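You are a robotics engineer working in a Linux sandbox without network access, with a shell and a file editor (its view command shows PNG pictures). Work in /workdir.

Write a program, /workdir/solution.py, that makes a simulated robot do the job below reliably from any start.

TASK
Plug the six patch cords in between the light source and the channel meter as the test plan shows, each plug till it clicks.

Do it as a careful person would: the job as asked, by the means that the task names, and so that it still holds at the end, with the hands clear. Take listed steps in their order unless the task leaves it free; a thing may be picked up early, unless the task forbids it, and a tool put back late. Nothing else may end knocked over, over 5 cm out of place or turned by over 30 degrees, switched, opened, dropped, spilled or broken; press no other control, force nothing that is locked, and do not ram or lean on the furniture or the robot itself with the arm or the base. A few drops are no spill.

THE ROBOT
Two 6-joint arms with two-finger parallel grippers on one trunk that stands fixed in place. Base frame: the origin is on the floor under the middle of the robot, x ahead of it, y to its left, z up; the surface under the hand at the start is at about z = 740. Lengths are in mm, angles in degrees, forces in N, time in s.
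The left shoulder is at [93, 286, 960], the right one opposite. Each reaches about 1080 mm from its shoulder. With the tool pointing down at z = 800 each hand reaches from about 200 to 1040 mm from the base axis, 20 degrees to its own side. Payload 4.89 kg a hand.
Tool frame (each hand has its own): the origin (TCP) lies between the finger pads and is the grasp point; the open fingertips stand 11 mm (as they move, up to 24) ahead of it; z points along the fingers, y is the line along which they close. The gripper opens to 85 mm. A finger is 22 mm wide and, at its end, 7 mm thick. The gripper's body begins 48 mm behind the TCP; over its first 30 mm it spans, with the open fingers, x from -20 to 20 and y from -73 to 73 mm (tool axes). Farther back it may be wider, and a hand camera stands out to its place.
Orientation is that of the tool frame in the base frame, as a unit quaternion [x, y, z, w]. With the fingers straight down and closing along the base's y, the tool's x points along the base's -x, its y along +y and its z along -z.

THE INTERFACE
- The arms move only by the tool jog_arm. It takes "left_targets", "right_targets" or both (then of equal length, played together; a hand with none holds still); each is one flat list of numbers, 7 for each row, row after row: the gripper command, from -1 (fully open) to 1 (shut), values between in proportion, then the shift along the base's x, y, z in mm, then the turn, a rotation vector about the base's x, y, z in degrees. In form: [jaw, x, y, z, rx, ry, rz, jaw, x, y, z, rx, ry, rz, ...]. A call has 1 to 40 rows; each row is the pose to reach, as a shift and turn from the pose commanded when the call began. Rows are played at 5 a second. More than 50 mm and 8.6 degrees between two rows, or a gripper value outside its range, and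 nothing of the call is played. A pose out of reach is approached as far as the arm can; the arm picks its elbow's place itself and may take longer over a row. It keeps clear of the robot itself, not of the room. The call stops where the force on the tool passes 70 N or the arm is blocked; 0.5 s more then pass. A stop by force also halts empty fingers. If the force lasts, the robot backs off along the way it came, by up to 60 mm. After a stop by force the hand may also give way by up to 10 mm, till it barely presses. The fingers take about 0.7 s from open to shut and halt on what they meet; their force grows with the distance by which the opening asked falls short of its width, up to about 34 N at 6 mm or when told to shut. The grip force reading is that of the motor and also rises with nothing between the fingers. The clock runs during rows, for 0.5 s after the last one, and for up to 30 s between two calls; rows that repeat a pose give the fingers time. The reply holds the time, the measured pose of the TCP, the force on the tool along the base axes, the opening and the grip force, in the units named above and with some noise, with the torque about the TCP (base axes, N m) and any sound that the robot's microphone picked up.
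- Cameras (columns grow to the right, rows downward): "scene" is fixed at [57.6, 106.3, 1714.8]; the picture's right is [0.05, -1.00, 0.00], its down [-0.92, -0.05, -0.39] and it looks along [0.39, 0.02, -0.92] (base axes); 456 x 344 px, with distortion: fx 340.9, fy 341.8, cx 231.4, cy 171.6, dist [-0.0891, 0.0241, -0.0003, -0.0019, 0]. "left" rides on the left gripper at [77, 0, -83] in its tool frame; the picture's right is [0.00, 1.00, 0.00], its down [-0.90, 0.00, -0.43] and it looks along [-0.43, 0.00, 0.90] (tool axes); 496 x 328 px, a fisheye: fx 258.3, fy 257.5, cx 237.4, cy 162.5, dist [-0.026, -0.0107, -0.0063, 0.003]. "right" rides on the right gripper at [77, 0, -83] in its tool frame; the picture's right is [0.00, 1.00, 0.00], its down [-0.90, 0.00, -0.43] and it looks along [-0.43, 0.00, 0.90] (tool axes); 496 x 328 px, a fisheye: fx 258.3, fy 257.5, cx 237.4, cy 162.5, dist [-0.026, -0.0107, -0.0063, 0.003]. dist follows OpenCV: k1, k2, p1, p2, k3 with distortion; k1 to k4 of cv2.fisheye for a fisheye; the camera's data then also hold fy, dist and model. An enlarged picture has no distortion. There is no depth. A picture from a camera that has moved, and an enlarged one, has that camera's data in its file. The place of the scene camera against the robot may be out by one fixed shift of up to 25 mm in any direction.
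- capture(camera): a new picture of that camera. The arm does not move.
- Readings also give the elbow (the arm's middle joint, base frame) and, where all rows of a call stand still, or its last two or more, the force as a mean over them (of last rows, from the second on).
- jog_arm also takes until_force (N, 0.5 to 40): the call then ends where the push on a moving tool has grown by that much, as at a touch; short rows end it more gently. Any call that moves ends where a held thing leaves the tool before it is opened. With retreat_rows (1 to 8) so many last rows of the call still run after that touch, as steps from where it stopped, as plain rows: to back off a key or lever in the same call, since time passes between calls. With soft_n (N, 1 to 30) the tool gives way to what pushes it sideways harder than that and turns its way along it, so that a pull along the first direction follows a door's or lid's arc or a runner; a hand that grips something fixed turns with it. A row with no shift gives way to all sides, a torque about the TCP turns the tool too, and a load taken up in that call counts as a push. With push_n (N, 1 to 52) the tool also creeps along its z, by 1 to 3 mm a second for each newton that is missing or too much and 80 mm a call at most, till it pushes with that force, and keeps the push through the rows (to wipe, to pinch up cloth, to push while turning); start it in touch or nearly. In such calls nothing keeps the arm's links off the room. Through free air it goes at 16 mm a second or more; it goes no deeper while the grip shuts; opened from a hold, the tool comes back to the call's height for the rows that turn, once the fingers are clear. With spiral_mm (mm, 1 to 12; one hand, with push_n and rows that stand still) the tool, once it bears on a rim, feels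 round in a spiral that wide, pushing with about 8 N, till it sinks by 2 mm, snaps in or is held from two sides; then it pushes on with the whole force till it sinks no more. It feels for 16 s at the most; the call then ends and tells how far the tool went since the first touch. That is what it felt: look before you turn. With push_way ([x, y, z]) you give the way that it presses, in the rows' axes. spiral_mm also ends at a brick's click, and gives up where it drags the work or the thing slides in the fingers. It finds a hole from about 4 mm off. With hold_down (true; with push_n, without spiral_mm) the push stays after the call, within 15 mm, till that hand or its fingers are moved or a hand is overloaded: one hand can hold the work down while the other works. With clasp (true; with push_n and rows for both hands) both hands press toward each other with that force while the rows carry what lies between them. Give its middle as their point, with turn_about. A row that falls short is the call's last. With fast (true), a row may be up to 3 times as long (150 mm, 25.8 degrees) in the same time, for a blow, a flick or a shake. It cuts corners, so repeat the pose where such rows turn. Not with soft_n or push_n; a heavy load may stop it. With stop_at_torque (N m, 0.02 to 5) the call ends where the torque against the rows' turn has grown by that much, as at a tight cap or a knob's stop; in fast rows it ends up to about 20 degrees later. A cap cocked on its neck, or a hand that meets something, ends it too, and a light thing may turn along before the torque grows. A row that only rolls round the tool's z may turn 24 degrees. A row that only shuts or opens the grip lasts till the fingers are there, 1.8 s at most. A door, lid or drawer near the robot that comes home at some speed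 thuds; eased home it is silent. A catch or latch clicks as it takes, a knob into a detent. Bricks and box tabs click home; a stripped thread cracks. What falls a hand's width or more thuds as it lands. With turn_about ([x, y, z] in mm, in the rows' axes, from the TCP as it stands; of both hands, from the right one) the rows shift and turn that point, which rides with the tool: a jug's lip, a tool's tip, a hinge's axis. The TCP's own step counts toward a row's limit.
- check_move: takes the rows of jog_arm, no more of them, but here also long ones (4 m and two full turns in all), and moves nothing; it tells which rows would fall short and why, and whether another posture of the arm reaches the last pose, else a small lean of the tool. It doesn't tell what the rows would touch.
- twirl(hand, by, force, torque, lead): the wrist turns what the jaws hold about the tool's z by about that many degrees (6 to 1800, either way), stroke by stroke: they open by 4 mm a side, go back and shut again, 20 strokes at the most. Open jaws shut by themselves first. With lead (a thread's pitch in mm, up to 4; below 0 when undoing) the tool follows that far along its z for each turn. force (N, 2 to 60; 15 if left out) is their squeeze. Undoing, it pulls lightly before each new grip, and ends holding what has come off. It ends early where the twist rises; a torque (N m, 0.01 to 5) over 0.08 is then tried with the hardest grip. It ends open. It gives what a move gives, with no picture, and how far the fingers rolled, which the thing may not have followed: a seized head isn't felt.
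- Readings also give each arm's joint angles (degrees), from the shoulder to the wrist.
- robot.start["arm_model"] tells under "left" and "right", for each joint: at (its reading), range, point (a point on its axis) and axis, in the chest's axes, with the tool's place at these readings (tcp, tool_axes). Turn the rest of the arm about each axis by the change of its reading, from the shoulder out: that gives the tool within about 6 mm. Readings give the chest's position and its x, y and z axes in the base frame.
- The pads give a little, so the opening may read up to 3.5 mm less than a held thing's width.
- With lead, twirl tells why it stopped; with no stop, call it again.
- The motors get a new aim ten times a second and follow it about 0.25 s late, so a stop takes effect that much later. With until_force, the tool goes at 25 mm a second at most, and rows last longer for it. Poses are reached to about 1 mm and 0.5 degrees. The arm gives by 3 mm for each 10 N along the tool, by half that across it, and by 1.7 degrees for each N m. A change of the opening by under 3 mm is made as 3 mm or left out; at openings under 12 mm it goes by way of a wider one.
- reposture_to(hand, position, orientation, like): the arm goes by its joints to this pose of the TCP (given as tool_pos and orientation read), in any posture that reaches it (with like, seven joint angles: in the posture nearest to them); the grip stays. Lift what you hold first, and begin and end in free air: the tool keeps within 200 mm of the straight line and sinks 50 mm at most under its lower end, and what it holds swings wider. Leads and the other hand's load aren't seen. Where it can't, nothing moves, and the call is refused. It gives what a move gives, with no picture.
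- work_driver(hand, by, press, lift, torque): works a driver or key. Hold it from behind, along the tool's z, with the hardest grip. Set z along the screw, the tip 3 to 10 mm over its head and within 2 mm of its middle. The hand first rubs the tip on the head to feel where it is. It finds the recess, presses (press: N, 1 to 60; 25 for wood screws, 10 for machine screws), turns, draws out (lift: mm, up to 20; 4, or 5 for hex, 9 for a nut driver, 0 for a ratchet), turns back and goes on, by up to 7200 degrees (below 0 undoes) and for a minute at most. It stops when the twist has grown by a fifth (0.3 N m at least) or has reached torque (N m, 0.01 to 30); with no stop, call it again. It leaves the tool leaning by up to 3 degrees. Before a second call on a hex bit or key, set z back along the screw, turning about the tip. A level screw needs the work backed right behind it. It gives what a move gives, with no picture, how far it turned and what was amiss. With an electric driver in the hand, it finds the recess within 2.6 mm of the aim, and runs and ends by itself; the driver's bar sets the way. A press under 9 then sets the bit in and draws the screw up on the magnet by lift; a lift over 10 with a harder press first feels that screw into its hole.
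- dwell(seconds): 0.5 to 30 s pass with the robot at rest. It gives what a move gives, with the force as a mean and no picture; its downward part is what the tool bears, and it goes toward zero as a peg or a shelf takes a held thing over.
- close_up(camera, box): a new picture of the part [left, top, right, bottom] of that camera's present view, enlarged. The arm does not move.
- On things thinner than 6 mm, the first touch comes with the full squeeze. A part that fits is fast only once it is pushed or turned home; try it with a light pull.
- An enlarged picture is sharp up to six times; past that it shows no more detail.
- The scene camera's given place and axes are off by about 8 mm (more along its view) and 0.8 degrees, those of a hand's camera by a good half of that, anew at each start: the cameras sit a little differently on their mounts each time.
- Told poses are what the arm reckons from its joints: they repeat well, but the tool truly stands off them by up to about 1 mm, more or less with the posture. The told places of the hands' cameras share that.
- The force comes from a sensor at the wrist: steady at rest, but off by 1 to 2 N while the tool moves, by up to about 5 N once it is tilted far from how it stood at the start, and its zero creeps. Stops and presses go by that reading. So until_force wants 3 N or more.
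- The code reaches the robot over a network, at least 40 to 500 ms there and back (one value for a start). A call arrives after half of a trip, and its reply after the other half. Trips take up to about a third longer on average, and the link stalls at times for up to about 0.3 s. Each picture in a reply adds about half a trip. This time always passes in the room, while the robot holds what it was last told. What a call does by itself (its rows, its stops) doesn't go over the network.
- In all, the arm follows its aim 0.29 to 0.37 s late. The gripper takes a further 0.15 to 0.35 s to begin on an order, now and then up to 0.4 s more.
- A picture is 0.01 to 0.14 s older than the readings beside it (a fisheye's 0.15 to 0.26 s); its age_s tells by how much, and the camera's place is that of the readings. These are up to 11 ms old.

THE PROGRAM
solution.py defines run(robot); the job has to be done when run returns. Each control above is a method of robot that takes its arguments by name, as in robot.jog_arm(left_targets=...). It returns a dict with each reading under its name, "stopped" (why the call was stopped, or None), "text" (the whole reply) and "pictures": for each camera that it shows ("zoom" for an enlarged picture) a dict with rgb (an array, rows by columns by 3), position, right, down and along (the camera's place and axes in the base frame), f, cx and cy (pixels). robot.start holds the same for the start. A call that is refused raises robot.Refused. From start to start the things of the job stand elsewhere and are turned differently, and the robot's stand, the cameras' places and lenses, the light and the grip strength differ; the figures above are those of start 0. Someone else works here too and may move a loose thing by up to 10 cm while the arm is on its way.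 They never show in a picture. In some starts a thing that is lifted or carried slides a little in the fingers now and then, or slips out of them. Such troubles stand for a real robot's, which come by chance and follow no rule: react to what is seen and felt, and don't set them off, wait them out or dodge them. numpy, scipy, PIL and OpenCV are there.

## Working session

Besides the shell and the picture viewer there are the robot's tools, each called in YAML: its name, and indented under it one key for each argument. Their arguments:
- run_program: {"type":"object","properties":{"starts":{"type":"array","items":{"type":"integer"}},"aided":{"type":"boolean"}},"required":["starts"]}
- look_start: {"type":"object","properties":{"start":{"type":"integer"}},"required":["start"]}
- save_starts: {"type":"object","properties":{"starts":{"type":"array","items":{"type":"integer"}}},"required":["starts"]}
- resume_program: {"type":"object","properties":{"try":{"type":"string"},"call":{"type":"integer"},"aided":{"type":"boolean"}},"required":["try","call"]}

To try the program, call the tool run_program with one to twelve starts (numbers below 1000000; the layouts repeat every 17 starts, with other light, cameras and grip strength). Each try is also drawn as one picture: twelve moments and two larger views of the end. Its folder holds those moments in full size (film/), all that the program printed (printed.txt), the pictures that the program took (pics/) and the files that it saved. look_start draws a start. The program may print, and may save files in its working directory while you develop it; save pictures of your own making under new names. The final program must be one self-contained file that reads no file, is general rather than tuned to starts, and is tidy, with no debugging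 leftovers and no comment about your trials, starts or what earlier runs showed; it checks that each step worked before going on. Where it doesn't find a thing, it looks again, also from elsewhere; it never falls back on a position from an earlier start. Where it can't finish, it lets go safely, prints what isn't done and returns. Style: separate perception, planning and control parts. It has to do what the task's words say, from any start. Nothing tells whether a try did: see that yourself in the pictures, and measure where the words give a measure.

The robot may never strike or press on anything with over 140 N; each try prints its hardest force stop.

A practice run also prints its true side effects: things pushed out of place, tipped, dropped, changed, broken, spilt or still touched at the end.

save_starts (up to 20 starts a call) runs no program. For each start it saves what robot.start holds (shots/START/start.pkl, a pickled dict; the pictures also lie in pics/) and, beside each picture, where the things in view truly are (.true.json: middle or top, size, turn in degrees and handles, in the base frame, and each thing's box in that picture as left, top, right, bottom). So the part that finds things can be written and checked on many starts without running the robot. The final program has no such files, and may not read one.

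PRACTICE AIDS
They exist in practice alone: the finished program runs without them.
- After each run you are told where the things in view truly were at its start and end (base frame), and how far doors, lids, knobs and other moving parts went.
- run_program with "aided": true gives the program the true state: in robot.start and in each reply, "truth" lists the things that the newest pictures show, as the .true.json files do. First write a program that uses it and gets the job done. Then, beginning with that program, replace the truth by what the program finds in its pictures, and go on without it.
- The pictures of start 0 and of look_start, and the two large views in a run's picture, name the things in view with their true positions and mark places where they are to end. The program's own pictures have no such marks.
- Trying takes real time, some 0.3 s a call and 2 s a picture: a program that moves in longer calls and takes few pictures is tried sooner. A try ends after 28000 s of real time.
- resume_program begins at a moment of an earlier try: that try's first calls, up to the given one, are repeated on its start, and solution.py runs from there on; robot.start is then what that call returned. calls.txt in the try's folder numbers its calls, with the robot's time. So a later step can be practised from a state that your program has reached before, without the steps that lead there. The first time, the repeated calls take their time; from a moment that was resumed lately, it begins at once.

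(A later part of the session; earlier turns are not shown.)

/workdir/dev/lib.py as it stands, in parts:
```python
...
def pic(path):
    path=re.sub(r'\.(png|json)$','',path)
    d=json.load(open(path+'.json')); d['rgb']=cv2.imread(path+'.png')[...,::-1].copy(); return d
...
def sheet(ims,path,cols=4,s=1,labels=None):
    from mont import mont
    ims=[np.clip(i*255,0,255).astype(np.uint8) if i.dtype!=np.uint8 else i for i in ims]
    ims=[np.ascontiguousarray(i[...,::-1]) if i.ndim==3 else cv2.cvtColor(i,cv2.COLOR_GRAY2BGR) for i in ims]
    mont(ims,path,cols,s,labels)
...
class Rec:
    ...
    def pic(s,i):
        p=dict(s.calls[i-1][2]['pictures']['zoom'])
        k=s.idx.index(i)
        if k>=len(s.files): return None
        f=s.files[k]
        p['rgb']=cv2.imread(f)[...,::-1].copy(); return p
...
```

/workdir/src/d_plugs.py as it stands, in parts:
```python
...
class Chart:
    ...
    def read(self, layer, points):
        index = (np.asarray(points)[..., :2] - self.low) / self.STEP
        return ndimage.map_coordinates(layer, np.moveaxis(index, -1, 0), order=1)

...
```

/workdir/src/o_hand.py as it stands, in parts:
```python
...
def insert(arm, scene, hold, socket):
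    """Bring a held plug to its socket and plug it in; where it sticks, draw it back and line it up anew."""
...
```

View /workdir/v/a.png

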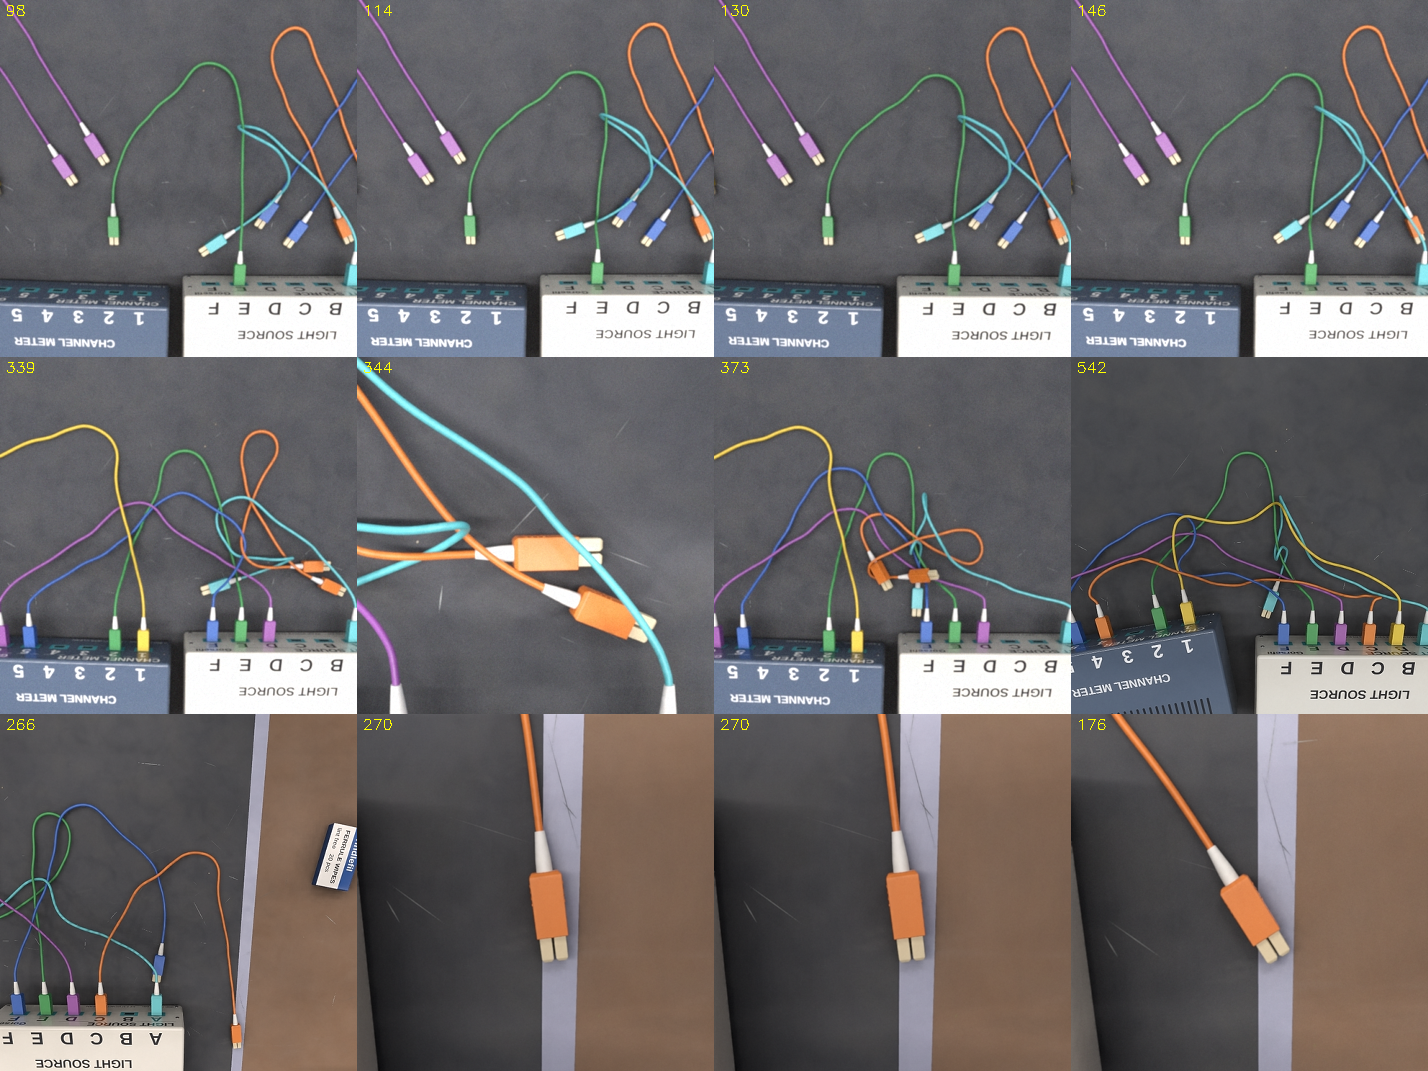

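```bash
cd /workdir && grep -E "overview|costs" runs/015_start13/log.txt | sed -n 1,6p | cut -c1-330; python3 dev/brief.py 015_start14 015_start11 015_start2 015_start12 | sed -E 's/ @[0-9]+//; s/\| [0-9.]+\/-?[0-9]+Ns? //g; s/ t1//; s/-?[0-9.]+\/([0-9]+)N\*/\1/; s/^ *[0-9]+ //' | paste -sd';' | sed 's/##/\n##/g' | cut -c1-900; python3 - <<'E'
import sys; sys.path.insert(0,'/workdir/dev'); exec(open('/workdir/dev/lib.py').read())
L=[]
for s in (13,14,11,2,12,26,27,22):
    r=Rec(f'015_start{s}'); L.append(r.pic(36)['rgb'])
    k=[int(l.split()[0]) for l in r.log if ' overview ' in l]
    L+= [r.pic(k[1]-2)['rgb'],r.pic(k[6]-2)['rgb'],r.pic(k[-1]-2)['rgb']]
sheet(L,'/workdir/v/a.png',8,0.44,[str(s) for s in (13,14,11,2,12,26,27,22) for _ in range(4)])
E
```

```text
  38 overview or1.00/0.0(531,323,30) or1.00/0.0(506,363,30) ye1.00/0.0(467,-128,4) ye1.00/0.0(473,-175,4) gr1.00/0.0(531,71,2) gr1.00/0.0(532,22,-2) aq1.00/0.0(530,163,18) aq1.00/0.0(543,118,14) bl1.00/0.0(536,265,-32) bl1.00/0.0(511,225,-32) vi0.99/0.3(432,2,30) vi0.95/0.0(456,-39,30)
  38 costs aq163>00:3.23 or323>02:3.72 gr71>04:3.98 bl225>05:4.12 gr22>11:4.13 vi-39>15:4.15
  71 overview or1.00/0.0(504,361,30) or1.00/1.0(528,320,30) ye1.00/0.0(468,-178,4) ye1.00/0.0(465,-130,4) gr1.00/0.0(529,67,2) gr0.99/0.0(530,19,-2) aq1.00/0.0(538,112,24) bl1.00/0.0(533,261,-32) bl0.96/0.0(506,221,-32) vi0.97/0.0(455,-41,30) vi0.97/0.9(430,1,30)
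  71 costs gr67>04:1.59 bl221>05:1.59 gr19>11:2.59 vi-41>15:2.68 vi1>03:3.33 ye-130>10:3.59
 100 overview or1.00/0.0(503,361,30) or0.98/1.0(531,319,30) ye1.00/0.0(469,-178,4) ye1.00/0.0(465,-130,4) gr0.99/0.0(529,19,-2) aq1.00/0.0(551,155,-54) bl1.00/0.0(534,262,-32) bl0.95/1.0(506,222,-32) vi0.96/0.0(431,1,30) vi0.96/0.0(455,-41,30)
 100 costs aq155>12:-3.14 gr19>11:3.66 ye-130>10:4.66 vi1>03:4.66 vi-41>15:4.73 bl222>05:4.75

## 015_start14;;gre2(448,4,0) 17;yel1(386,-155,-30) 14;vio6(479,-98,1) 12;greE(448,52,-0) 17;bluF(500,188,-13) 14;aquA(404,192,5) 15;blu5(511,236,-22) 16;oraC(486,291,9) 15;yelB(362,-196,-31) 18;vioD(479,-50,11) back30 back30 !a cord lies across the;vioD t2(420,-61,7) route4 back39 15;aqu3(410,136,33) route5 15;ora4(472,334,21) 13;inspect 0 {0: -1.7, 1: -0.4, 2: -0.4, 3: -0.5, 4: -1.8, 5: -0.1};inspect 1 {0: -0.2, 1: 0.0, 2: -0.1, 3: -0.4, 4: -0.1, 5: -0.1};
## 015_start11;;oraC(549,128,-25) 17;aquA(546,-22,-11 z7 p1 r-3 s0.9) route4 15;bluF(576,26,35) 15;greE(592,-115,-16) 18;gre2(579,-162,-17) 16;yel1(562,-328,-7) 17;vio6(530,-265,-16) 17;aqu3(564,-58,-30) route4 15;vioD(543,-218,-19) 15;yelB(557,-376,-9) 16;blu5(558,67,55) route4 back44 20;ora4(569,170,-25) 16;inspect 0 {0: -1.6, 1: -0.3, 2: -0.2, 3: -0.5, 4: -0.2, 5: -0.3};inspect 1 {0: -0.2, 1: 0.3, 2: -0.1, 3: -0.1, 4: -0.2, 5: -0.1};
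## 015_start2;;aqu3(432,-13,3) 15;bluF(444,91,19) 16;aquA(420,33,10) 4.1/1Ns 23;vioD(402,-151,1) 12;greE(421,-61,7) route5 back44 16;gre2(418,-111,7) back12 14;yel1(504,-266,-29) 15;vio6(396,-198,-26) 15;blu5(427,134,26) route5 back40 15;yelB(482,-308,-40) 16;oraC(437,209,-25) 13;ora4(458,253,-25) 16;inspect 0 {0: -1.7, 1: -0.4, 2: -0.4, 3: -0.5, 4: -1.7, 5: -0.3};inspect 1 {0: -0.3, 1: -2.1, 2: -0.4, 3: -0.8, 4: -0.7, 5: -0.9};
## 015_start12;;oraC(582,234,2) 16;aquA(587,71,-2) 17;bluF(533,128,-11) 18;greE(516,-11,-7) 16;gre2(518,-59,-19) 15;yel1(523,-215,-6) 13;yelB(518,-263,-6) 15;vio6(534,-144,-30) 14;vioD(548,-97,-57) 14;ora4(580,282,2) 14;aqu3(588,26,-12) route4 back54 16;blu5(518,166,17) route5 back16 13;inspect 0 {0: -1.9, 1: -0.3, 2: -0.4, 3: -0.5, 4: -1.9, 5: -0.2};inspect 1 {0: 0.1, 1: 0.2, 2: -0.0, 3: -0.4, 4: -0.2, 5: -0.2}
```

View /workdir/v/a.png

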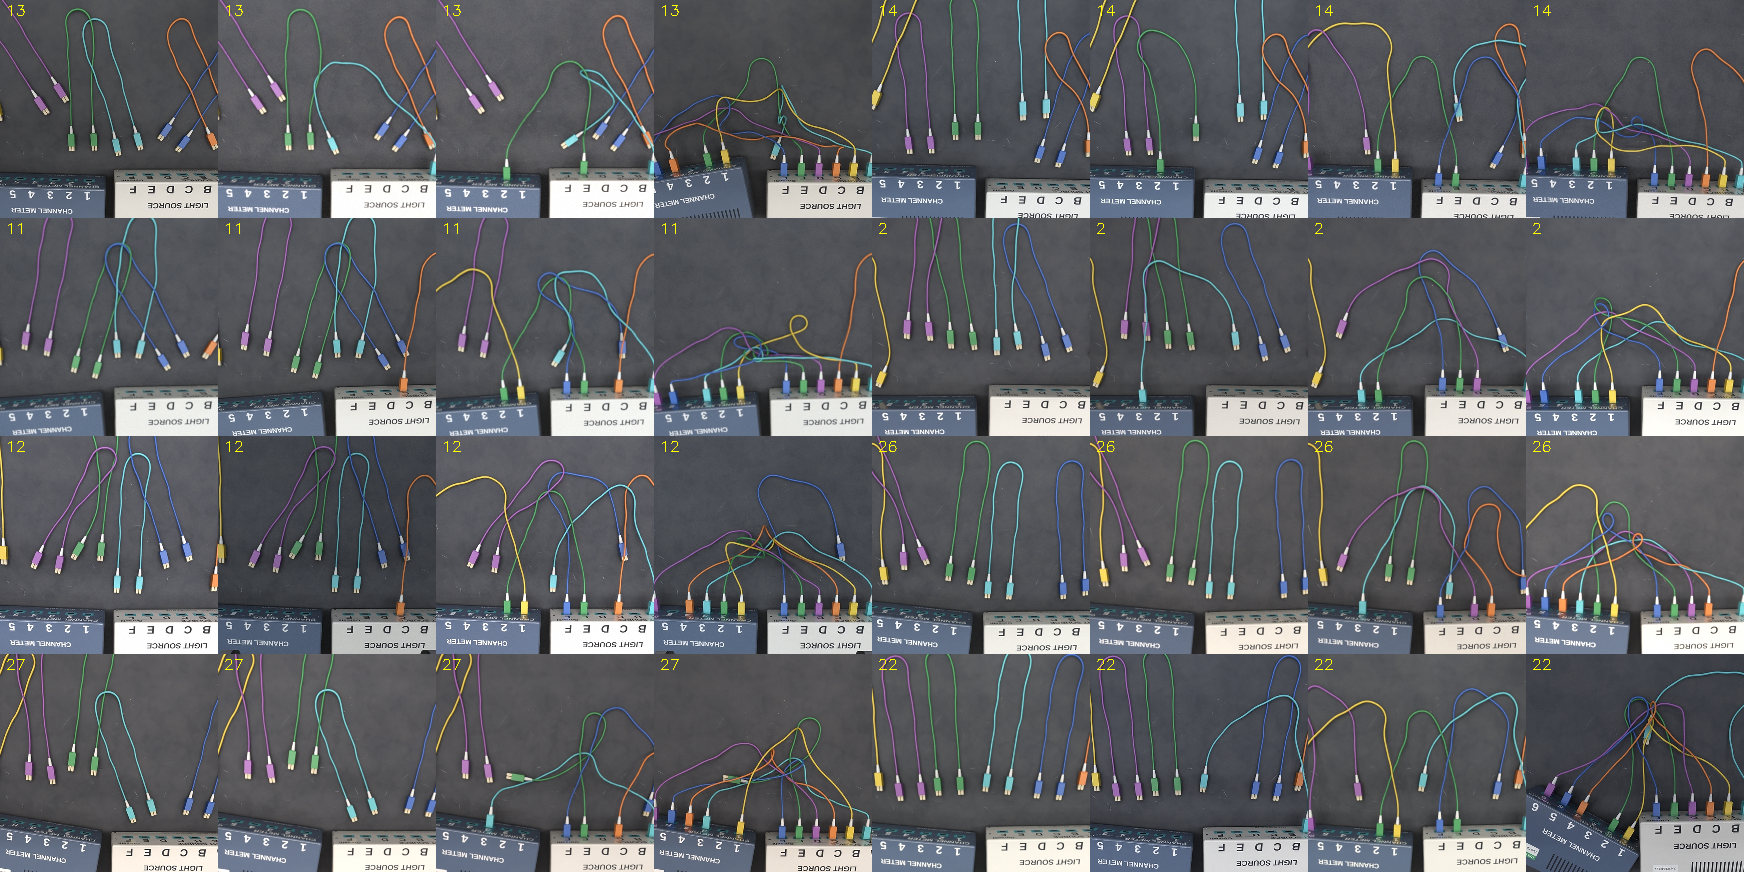

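```bash
cd /workdir && ls && wc -l src/*.py && cat src/a_head.py src/h_plan.py
```

```text
dev
pics
runs
shots
solution.py
src
start0
v
  117 src/a_head.py
  188 src/b_view.py
   96 src/c_sockets.py
  217 src/d_plugs.py
   71 src/e_card.py
  331 src/h_plan.py
  132 src/m_arm.py
  133 src/n_look.py
  229 src/o_hand.py
  203 src/p_job.py
 1717 total
"""Plug six patch cords in between a light source and a channel meter, as the test plan shows.

Lengths are in mm and angles in degrees, in the robot's base frame unless stated otherwise.
"""
import itertools
from collections import Counter
from contextlib import suppress
from dataclasses import dataclass, field, replace
from functools import cache, cached_property

import cv2
import numpy as np
from scipy import ndimage
from scipy.optimize import least_squares, linear_sum_assignment
from scipy.spatial.transform import Rotation

# ----------------------------------------------------------------------------------------------
# Shapes of the things
# ----------------------------------------------------------------------------------------------
BENCH_Z = 740.0

# An instrument. Its frame: origin in the middle of the socket row, x into the panel, y to the left.
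CASE_WIDTH, CASE_DEPTH, CASE_HEIGHT = 250.0, 135.0, 92.0
SOCKET_HEIGHT = 45.0
SOCKET_Z = BENCH_Z + SOCKET_HEIGHT
SOCKET_Y = 36.0 * np.array([2.5, 1.5, 0.5, -0.5, -1.5, -2.5])
BEZEL_HALF, BEZEL_OFFSET = (11.6, 7.4), (0.42, -0.1, -0.12)
RIM_HALF = (7.1, 4.05)

# A plug. Its frame: origin in the middle of the body's front face, x toward the tips, y to the left.
BODY_LENGTH, BODY_HALF = 27.0, (6.87, 5.37)
TIP_LENGTH, TIP_HALF = 11.1, (5.72, 2.65)
BOOT_END = -43.0
RESTING_Z = BENCH_Z + 5.5
CORD_LENGTH = 445.0
PLUG_MIDDLE = np.array([-16.0, 0.0, 0.0])

HUES = {"orange": 24, "yellow": 48, "green": 135, "aqua": 186, "blue": 221, "violet": 283}

UP = np.array([0.0, 0.0, 1.0])


# ----------------------------------------------------------------------------------------------
# Geometry
# ----------------------------------------------------------------------------------------------
def turn(axes, angles):
    return Rotation.from_euler(axes, angles, degrees=True).as_matrix()


def heading(yaw):
    return np.array([np.cos(np.radians(yaw)), np.sin(np.radians(yaw)), 0.0])


def wrap(angle):
    return (angle + 180.0) % 360.0 - 180.0


def grid(*axes):
    """All combinations of the given coordinates, one to a row."""
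    return np.stack(np.meshgrid(*axes, indexing="ij"), -1).reshape(-1, len(axes)).astype(float)


def span(low, high, step):
    return np.linspace(low, high, int(np.ceil((high - low) / step)) + 1)


def placed(points, places, z):
    """Flat points (x, y) laid out at each of the places (x, y, yaw), at the height z."""
    cos, sin = np.cos(np.radians(places[:, 2:])), np.sin(np.radians(places[:, 2:]))
    x = places[:, :1] + cos * points[:, 0] - sin * points[:, 1]
    y = places[:, 1:2] + sin * points[:, 0] + cos * points[:, 1]
    return np.stack([x, y, np.full_like(x, z)], -1)


@dataclass(eq=False)
class Pose:
    p: np.ndarray
    R: np.ndarray

    def __call__(self, points):
        return np.asarray(points, float) @ self.R.T + self.p

    def __matmul__(self, other):
        return Pose(self(other.p), self.R @ other.R)

    @property
    def inverse(self):
        return Pose(-self.p @ self.R, self.R.T)

    @property
    def yaw(self):
        return float(np.degrees(np.arctan2(self.R[1, 0], self.R[0, 0])))

    @property
    def pitch(self):
        """How far the x axis points up."""
        return float(np.degrees(np.arcsin(self.R[2, 0])))

    def shifted(self, shift):
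        return Pose(self.p + shift, self.R)

    def at_height(self, z):
        return Pose(np.append(self.p[:2], z), self.R)

    def nudged(self, shift=(0, 0, 0), twist=(0, 0, 0), pivot=(0, 0, 0)):
        """This pose after a shift and a turn about a pivot, all in its own axes."""
        axes = Rotation.from_rotvec(twist, degrees=True).as_matrix()
        return self @ Pose(np.asarray(shift, float) + pivot - axes @ pivot, axes)


IDENTITY = Pose(np.zeros(3), np.eye(3))


def level_pose(x, y, z, yaw):
    return Pose(np.array([x, y, z], float), turn("z", yaw))


# ----------------------------------------------------------------------------------------------
# Planning: the hand and the scene
# ----------------------------------------------------------------------------------------------
FINGER_REACH, FINGER_HALF_WIDTH, FINGER_THICKNESS = 23.8, 11.0, 7.0
WORK_OPENING, TIGHT_OPENING = 22.0, 18.0
TILTS, MOST_YAW = (15.0, 9.0, 22.0), 115.0
GRIP_CLEARANCE, COMB_CLEARANCE, HOVER_HEIGHT = 0.9, 4.5, 60.0
CASE = grid([0, CASE_DEPTH], [-CASE_WIDTH / 2, CASE_WIDTH / 2], [-SOCKET_HEIGHT, CASE_HEIGHT - SOCKET_HEIGHT])
PLUG_HULL = slab([BOOT_END, TIP_LENGTH], BODY_HALF)


def tool_axes(yaw, tilt, roll=0.0):
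    """Fingers down and leaning `tilt` forward along the heading `yaw`; the camera is behind them."""
    return turn("ZYX", [yaw, -tilt, roll]) @ np.diag([-1.0, 1.0, -1.0])


def grip_at(point, axes, clearance=GRIP_CLEARANCE, depth=4.0):
    """The tool pose whose fingers reach `depth` past a point, or less where they come too near the bench."""
    lowest = abs(axes[2, 0]) * FINGER_HALF_WIDTH + abs(axes[2, 1]) * (TIGHT_OPENING / 2 + FINGER_THICKNESS)
    room = (point[2] - lowest - BENCH_Z - clearance) / -axes[2, 2]
    return Pose(point + axes[:, 2] * (min(depth, room) - FINGER_REACH), axes)


@cache
def hand_points(opening):
    """Points that fill the fingers, their links, the gripper's body and the camera, in tool axes."""
    half = opening / 2
    layers = [(FINGER_REACH, 10, FINGER_HALF_WIDTH, half + FINGER_THICKNESS, 4), (10, -15, 12, half + 17, 6),
              (-15, -35, 20, half + 32, 10), (-35, -78, 20, 68, 12), (-78, -160, 45, 60, 15)]
    parts = [grid(span(-x, x, step), span(-y, y, step), span(back, front, step)) for front, back, x, y, step in layers]
    return np.vstack(parts + [grid(span(50, 100, 15), span(-45, 45, 15), span(-110, -65, 15))])


@dataclass
class Grip:
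    """Where the tool takes a thing, and how wide the fingers are open on the way there."""
    pose: Pose
    opening: float
    crowded: bool = False

    @property
    def hover(self):
        return self.pose.shifted(UP * HOVER_HEIGHT)


@dataclass
class Scene:
    """What is known of the bench. A socket is a pair: the panel's index and the place in its row."""
    panels: list = field(default_factory=list)
    plan: dict = field(default_factory=dict)
    plugged: set = field(default_factory=set)
    loose: list = field(default_factory=list)
    mistaken: list = field(default_factory=list)
    chart: Chart = None

    @property
    def middle(self):
        return np.mean([panel.p for panel in self.panels], axis=0)

    def seat(self, socket):
        return self.panels[socket[0]].nudged([0, SOCKET_Y[socket[1]], 0])

    def sockets(self, colour):
        return [socket for socket in sorted(self.plan) if self.plan[socket] == colour]

    def waiting(self, colour):
        return [socket for socket in self.sockets(colour) if socket not in self.plugged]

    def anchor(self, colour):
        """The pose of a cord's plugged end, if it has one."""
        return next((self.seat(socket) for socket in self.sockets(colour) if socket in self.plugged), None)

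    def others(self, plug):
        return [other for other in self.loose if plug is None or other.colour != plug.colour
                or np.linalg.norm(other.middle - plug.middle) > 11.0]

    def other_end(self, plug):
        """The pose of the plug at the other end of the cord, if it is known."""
        return next((other.pose for other in self.others(plug) if other.colour == plug.colour), self.anchor(plug.colour))

    def cases(self):
        return [panel(CASE) for panel in self.panels]

    def seated(self):
        return [self.seat(socket)(part) for socket in self.plugged for part in (BODY, BOOT)]

    def collides(self, tool, opening, loose=()):
        """Whether the hand, come down from above to this pose, meets an instrument or a plug."""
        points = tool(hand_points(opening))
        things = [(panel, CASE, 3.0) for panel in self.panels]
        things += [(self.seat(socket), part, 1.5) for socket in self.plugged for part in (BODY, BOOT)]
        things += [(plug.pose, part, 0.3) for plug in loose for part in (TIPS, BODY, BOOT)]
        for pose, corners, margin in things:
            local = level_pose(*pose.p, pose.yaw).inverse(points)
            if np.any(np.all(local < corners.max(axis=0) + margin, axis=1)
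                      & np.all(local[:, :2] > corners.min(axis=0)[:2] - margin, axis=1)):
                return True
        return points[:, 2].min() < BENCH_Z - 1.5

    def room(self, points):
        """How far points lie in front of the nearer of the two panels."""
        return np.min([-panel.inverse(points)[..., 0] for panel in self.panels], axis=0)


# ----------------------------------------------------------------------------------------------
# Planning: which plug goes where, and in what order
# ----------------------------------------------------------------------------------------------
def cord_line(one, other):
    """Roughly how a cord comes to lie between two plug poses: a V whose legs leave them straight."""
    roots = [pose([BOOT_END - 35, 0, 0])[:2] for pose in (one, other)]
    chord = roots[1] - roots[0]
    width = np.linalg.norm(chord) + 1e-6
    back = np.array([-abs(chord[1]), chord[0] * np.sign(chord[1])]) / width
    apex = (roots[0] + roots[1]) / 2 + back * np.sqrt(max((CORD_LENGTH - 90) ** 2 - width ** 2, 0)) / 2
    corners = [one.p[:2], roots[0], apex, roots[1], other.p[:2]]
    return np.vstack([np.linspace(a, b, 30) for a, b in zip(corners, corners[1:])])


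def crossing(start, goal, other_end):
    """From 0 to 1: how surely a plug that is brought from `start` to `goal` passes its cord's other end."""
    return ramp((goal[..., 1] - other_end[1]) * np.sign(start[1] - other_end[1]), 25.0, -10.0)


def choose_task(scene, hindrance):
    """The plug and socket to do next.

    It is the first step of the order that covers or hems in the fewest waiting plugs, strains the fewest cords,
    and never crosses an end over a loose one, which would twist that onto its edge.
    """
    plugs = scene.loose
    middles = np.reshape([plug.middle[:2] for plug in plugs], (-1, 2))

    def covering(line):
        return ramp(np.linalg.norm(line[:, None] - middles, axis=-1).min(axis=0), 36.0, 16.0)

    @cache
    def hemming(socket):
        taken = replace(scene, plugged=scene.plugged | {socket}, loose=[])
        return np.array([np.linalg.norm(plug.middle - scene.seat(socket).p) < 130.0 and not insertion_grips(taken, plug)
                         and bool(insertion_grips(scene, plug)) for plug in plugs])

    @cache
    def step(index, socket, partner):
        """What the step costs by itself, and for each plug that is still loose."""
        plug, seat = plugs[index], scene.seat(socket)
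        if partner is None:
            end = next(scene.seat(other) for other in scene.sockets(plug.colour) if other != socket)
            own, line = 0.3 * crossing(plug.middle, seat.p, end.p), cord_line(seat, end)
        else:
            end = plugs[partner].pose
            strain = 1.5 * ramp(np.linalg.norm(seat.p - plugs[partner].middle), 260.0, 400.0)
            own = strain + 2.5 * crossing(plug.middle, seat.p, end.p) + 3.0 * hemming(socket)[partner]
            line = cord_line(seat, end)[:60]
        return own, (covering(line) + 3.0 * hemming(socket)).tolist()

    def options(left, waiting):
        for index in left:
            partner = next((j for j in left - {index} if plugs[j].colour == plugs[index].colour), None)
            for socket in waiting:
                if scene.plan[socket] == plugs[index].colour:
                    own, covered = step(index, socket, partner)
                    yield index, socket, own + sum(covered[j] for j in left - {index, partner}), own

    @cache
    def least_cost(left, waiting):
        steps = list(options(left, waiting))
        steps = [option for option in steps if option[3] < 2.5] or steps
        return min((cost + least_cost(left - {i}, waiting - {socket}) for i, socket, cost, _ in steps), default=0.0)

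    left, waiting = frozenset(range(len(plugs))), frozenset(scene.plan) - scene.plugged
    tasks = [(cost + least_cost(left - {i}, waiting - {socket}) + hindrance(plugs[i], socket), plugs[i], socket)
             for i, socket, cost, _ in options(left, waiting)]
    dbg("costs", " ".join(f"{p.colour[:2]}{p.middle[1]:.0f}>{s[0]}{s[1]}:{c:.2f}" for c, p, s in sorted(tasks, key=lambda t: t[0])[:6]))  #DBG
    return min(tasks, key=lambda task: task[0])[1:] if tasks else (None, None)


# ----------------------------------------------------------------------------------------------
# Planning: grips, ways in, and places to lay a plug down
# ----------------------------------------------------------------------------------------------
def plug_grips(scene, plug, attitudes):
    """Those of the grips (yaw, tilt, roll) on a plug's body for which there is room; clear of loose plugs first."""
    poses = [grip_at(plug.middle, tool_axes(*attitude)) for attitude in attitudes if abs(attitude[0]) <= MOST_YAW]
    grips = [Grip(pose, opening, scene.collides(pose, opening, scene.others(plug)))
             for opening in (WORK_OPENING, TIGHT_OPENING) for pose in poses if not scene.collides(pose, opening)]
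    return sorted(grips, key=lambda grip: grip.crowded)


def insertion_grips(scene, plug):
    """The grips that an insertion needs: on the narrow sides, with the camera on the cord's side."""
    if plug.on_edge:
        return []
    pitch = np.clip(plug.pose.pitch, -20, 10)
    roll = np.clip(plug.roll - np.clip(plug.roll, -20, 20), -15, 15)
    return plug_grips(scene, plug, [(plug.pose.yaw, tilt + pitch, roll) for tilt in TILTS])


def shifting_grips(scene, plug):
    """Grips from either end, good enough to lay a plug down elsewhere."""
    yaws = [wrap(plug.pose.yaw + back) for back in (0, 180)]
    return plug_grips(scene, plug, [(yaw, tilt, 0) for yaw in yaws for tilt in (5, 15, 30, -15)])


def finger_zone(opening, step):
    """The patch of bench, about a plug's middle, onto which the fingers come down."""
    half = opening / 2 + FINGER_THICKNESS + 1.5
    return grid(span(-15, 14, step), span(-half, half, step))


def plan_approach(scene, view, clutter, plug, grip, attempt):
    """Waypoints (tool pose, opening) to just above a grip, such that no cord gets between the fingers.

    Where cords or plugs are in the way, the fingers come down behind them and comb them off over the tips.
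    Or they come down shut beside the cords, skim in over the plug and spread them. Attempts take turns at these.
    """
    frame = level_pose(*plug.middle, plug.pose.yaw)
    upright = grip_at(plug.middle, tool_axes(grip.pose.yaw + 180, 0.0), COMB_CLEARANCE, 1.0)
    skim = grip.pose.at_height(grip_at(plug.middle, grip.pose.R, depth=0.0).p[2] + (12.0 if plug.on_edge else 9.7))

    def free(offsets, opening):
        places = np.column_stack([frame(offsets)[:, :2], np.full(len(offsets), plug.pose.yaw)])
        zone = placed(finger_zone(opening, 1.5), places, RESTING_Z + 6.0)
        return offsets[view.sample(clutter, zone, outside=1.0).max(axis=1) < 0.5]

    def at(pose, offset, rise=0.0):
        return pose.shifted(frame.R @ offset + UP * rise)

    direct = [(grip.hover, grip.opening)]
    if len(free(np.zeros((1, 3)), grip.opening)) and not grip.crowded:
        return direct
    routes = []
    behind = grid(span(-48, -6, 3), [0], [0])
    for opening, extra in ((grip.opening, 0.0), (0.0, 6.0)):
        for offset in free(behind, opening)[::-2]:
            for pose, slant in ((upright, 0.0), (grip.pose.shifted(UP * (COMB_CLEARANCE - GRIP_CLEARANCE)), 3.0)):
                stops = [(at(pose, offset, HOVER_HEIGHT), opening), (at(pose, offset, 5.0), opening)]
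                stops += [(stop, grip.opening) for stop in (at(pose, offset), at(pose, [18, 0, 0]), grip.pose.shifted(UP * 4))]
                routes.append((extra + slant - 0.3 * offset[0] + 60 * (attempt % 2), stops))
    for offset in free(grid(span(-42, 42, 3), span(-42, 42, 3), [0]), 0.0):
        stops = [(at(skim, offset, HOVER_HEIGHT - 10), 0.0), (at(skim, offset), 0.0), (skim, 0.0), (skim, grip.opening)]
        routes.append((2 * np.hypot(1.5 * offset[0], offset[1]) + 8 + 100 * grip.crowded, stops))
    for _, route in sorted(routes, key=lambda route: route[0])[:80]:
        if not any(scene.collides(*stop, scene.others(plug) if k < 3 else ()) for k, stop in enumerate(route)):
            return route
    return direct


def overhang(view, clutter, plug):
    """How far back a plug has to go to be out from under the cords that cross it."""
    xs = span(-BODY_LENGTH - 6, TIP_LENGTH + 3, 1.0)
    strip = plug.pose(grid(xs, span(-9, 9, 1.0), [BODY_HALF[1]]))
    crossed = (view.sample(clutter, strip) > 0.5).reshape(len(xs), -1).any(axis=1)
    return TIP_LENGTH + 10.0 - xs[crossed].min() if crossed.any() else 0.0


def landing_costs(scene, places, but):
    """How ill each (x, y, yaw) suits as a new place for a plug's middle: cords, instruments and edges count."""
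    taken = np.max(list(scene.chart.layers.values()), axis=0)
    if but is not None:
        taken = taken * (np.linalg.norm(scene.chart.cells[..., :2] - but.middle[:2], axis=-1) > 18.0)
    crowd = scene.chart.read(taken, placed(grid(span(-30, 30, 3), span(-27, 27, 3)), places, BENCH_Z)).mean(axis=1)
    middles = placed(np.zeros((1, 2)), places, BENCH_Z)[:, 0]
    room = scene.room(middles)
    return (12 * crowd + 4 * ramp(room, 85, 40) + 3 * ramp(room, 150, 260) + 3 * ramp(middles[:, 0], 420, 330)
            + 4 * ramp(np.abs(middles[:, 1] - scene.middle[1]), 300, 360) + 2 * ramp(np.abs(wrap(places[:, 2])), 30, 130))


def plan_landings(scene, plug, held, rolls):
    """Tool poses, best first, that lay a plug down in the open, with its cord in a wide and untwisted bend."""
    yaw = np.sign(plug.pose.yaw) * (180.0 - MOST_YAW) if held.R[0, 0] > 0 else 0.0
    places = grid(span(-300, -40, 10), span(-380, 380, 10), [yaw]) + [*scene.middle[:2], 0]
    moved = np.linalg.norm(places[:, :2] - plug.middle[:2], axis=1)
    costs = landing_costs(scene, places, plug) + moved / 300 + ramp(moved, 70, 40)
    end = scene.other_end(plug)
    if end is not None:
        width = 200.0 if scene.anchor(plug.colour) else 60.0
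        costs += 1.5 * ramp(np.abs(places[:, 1] - end.p[1]), width, 0) + 0.7 * crossing(plug.middle, places, end.p)
        costs += 6 * ramp(np.linalg.norm(places[:, :2] - end.p[:2], axis=1), 290, 380)
    for roll in rolls:
        for x, y, _ in places[np.argsort(costs)[:60:3]]:
            tool = level_pose(x, y, RESTING_Z, yaw).nudged(-PLUG_MIDDLE, [roll, 0, 0]) @ held.inverse
            tool = tool.shifted(UP * max(BENCH_Z + 0.5 - tool(hand_points(WORK_OPENING))[:, 2].min(), 0.0))
            if not scene.collides(tool, WORK_OPENING, scene.others(plug)):
                yield tool


def cord_places(scene, colour, plug):
    """Places (x, y, yaw away from the plug) on the cord of a plug that may be unseen, and their distances from it."""
    def root(pose):
        return [*pose([BOOT_END, 0, 0])[:2], pose.yaw + 180]

    chart, anchor = scene.chart, scene.anchor(colour)
    if plug is not None:
        places = chart.trace(colour, root(plug.pose), 250.0)
    elif anchor is not None:
        places = chart.trace(colour, root(anchor), CORD_LENGTH)[:int(150 / chart.STRIDE):-1] + [0, 0, 180]
    else:
        places = chart.trace(colour, [*chart.bight(colour), 90.0], CORD_LENGTH / 2)[::-1] + [0, 0, 180]
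    stretch = placed(grid(span(-9, 9, 3), [0]), places, BENCH_Z)
    seen = chart.read(ndimage.maximum_filter(chart.layers[colour], 2), stretch).mean(axis=1) > 0.6
    return places[seen], np.flatnonzero(seen) * chart.STRIDE


def plan_drags(scene, colour, plug):
    """Ways to draw a plug into the open by its cord, best first: the grip on the cord and the shift."""
    anchor = scene.anchor(colour)
    places, lengths = cord_places(scene, colour, plug)
    others = np.max([layer for name, layer in scene.chart.layers.items() if name != colour], axis=0)
    crossed = scene.chart.read(others, placed(grid(span(-14, 14, 1.5), span(-12, 12, 1.5)), places, BENCH_Z))
    pulls = grid(np.arange(-180, 180, 15), [40, 60, 80, 100, 125, 150])
    shifts = np.array([heading(yaw) * length for yaw, length in pulls])
    drags = []
    for place, length, covered in zip(places, lengths, crossed.max(axis=1, initial=0.0)):
        point = np.append(place[:2], BENCH_Z + 1.5)
        poses = [grip_at(point, tool_axes((place[2] + 90) % 180 - 90, tilt), -1.0) for tilt in (0.0, 10.0)]
        grip = next((Grip(pose, 14.0) for pose in poses if not scene.collides(pose, 14.0, scene.others(plug))), None)
        if grip is None:
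            continue
        # The plug follows the fingers on a leash, and turns toward them as it goes.
        middle = plug.middle if plug is not None else point - heading(place[2]) * length
        leash = middle - (point + shifts)
        distance = np.linalg.norm(leash[:, :2], axis=1)
        ends = point + shifts + leash * np.minimum((length + 27) / distance, 1.0)[:, None]
        costs = landing_costs(scene, np.column_stack([ends[:, :2], np.degrees(np.arctan2(leash[:, 1], leash[:, 0]))]), plug)
        costs += 3 * ramp(distance - length - 27, 35, 0) + 3 * ramp(np.abs(wrap(pulls[:, 0] - place[2])), 50, 120)
        costs += 9 * (scene.room(point + shifts) < 75) + 9 * (scene.room(point + shifts) > 290) + pulls[:, 1] / 200
        if anchor is not None:
            costs += 9 * (np.linalg.norm(point + shifts - anchor([BOOT_END, 0, 0]), axis=1) > CORD_LENGTH - length - 50)
        drags.append((costs.min() + 4 * covered + length / 80, grip, shifts[np.argmin(costs)]))
    return [(grip, shift) for _, grip, shift in sorted(drags, key=lambda drag: drag[0])]
```

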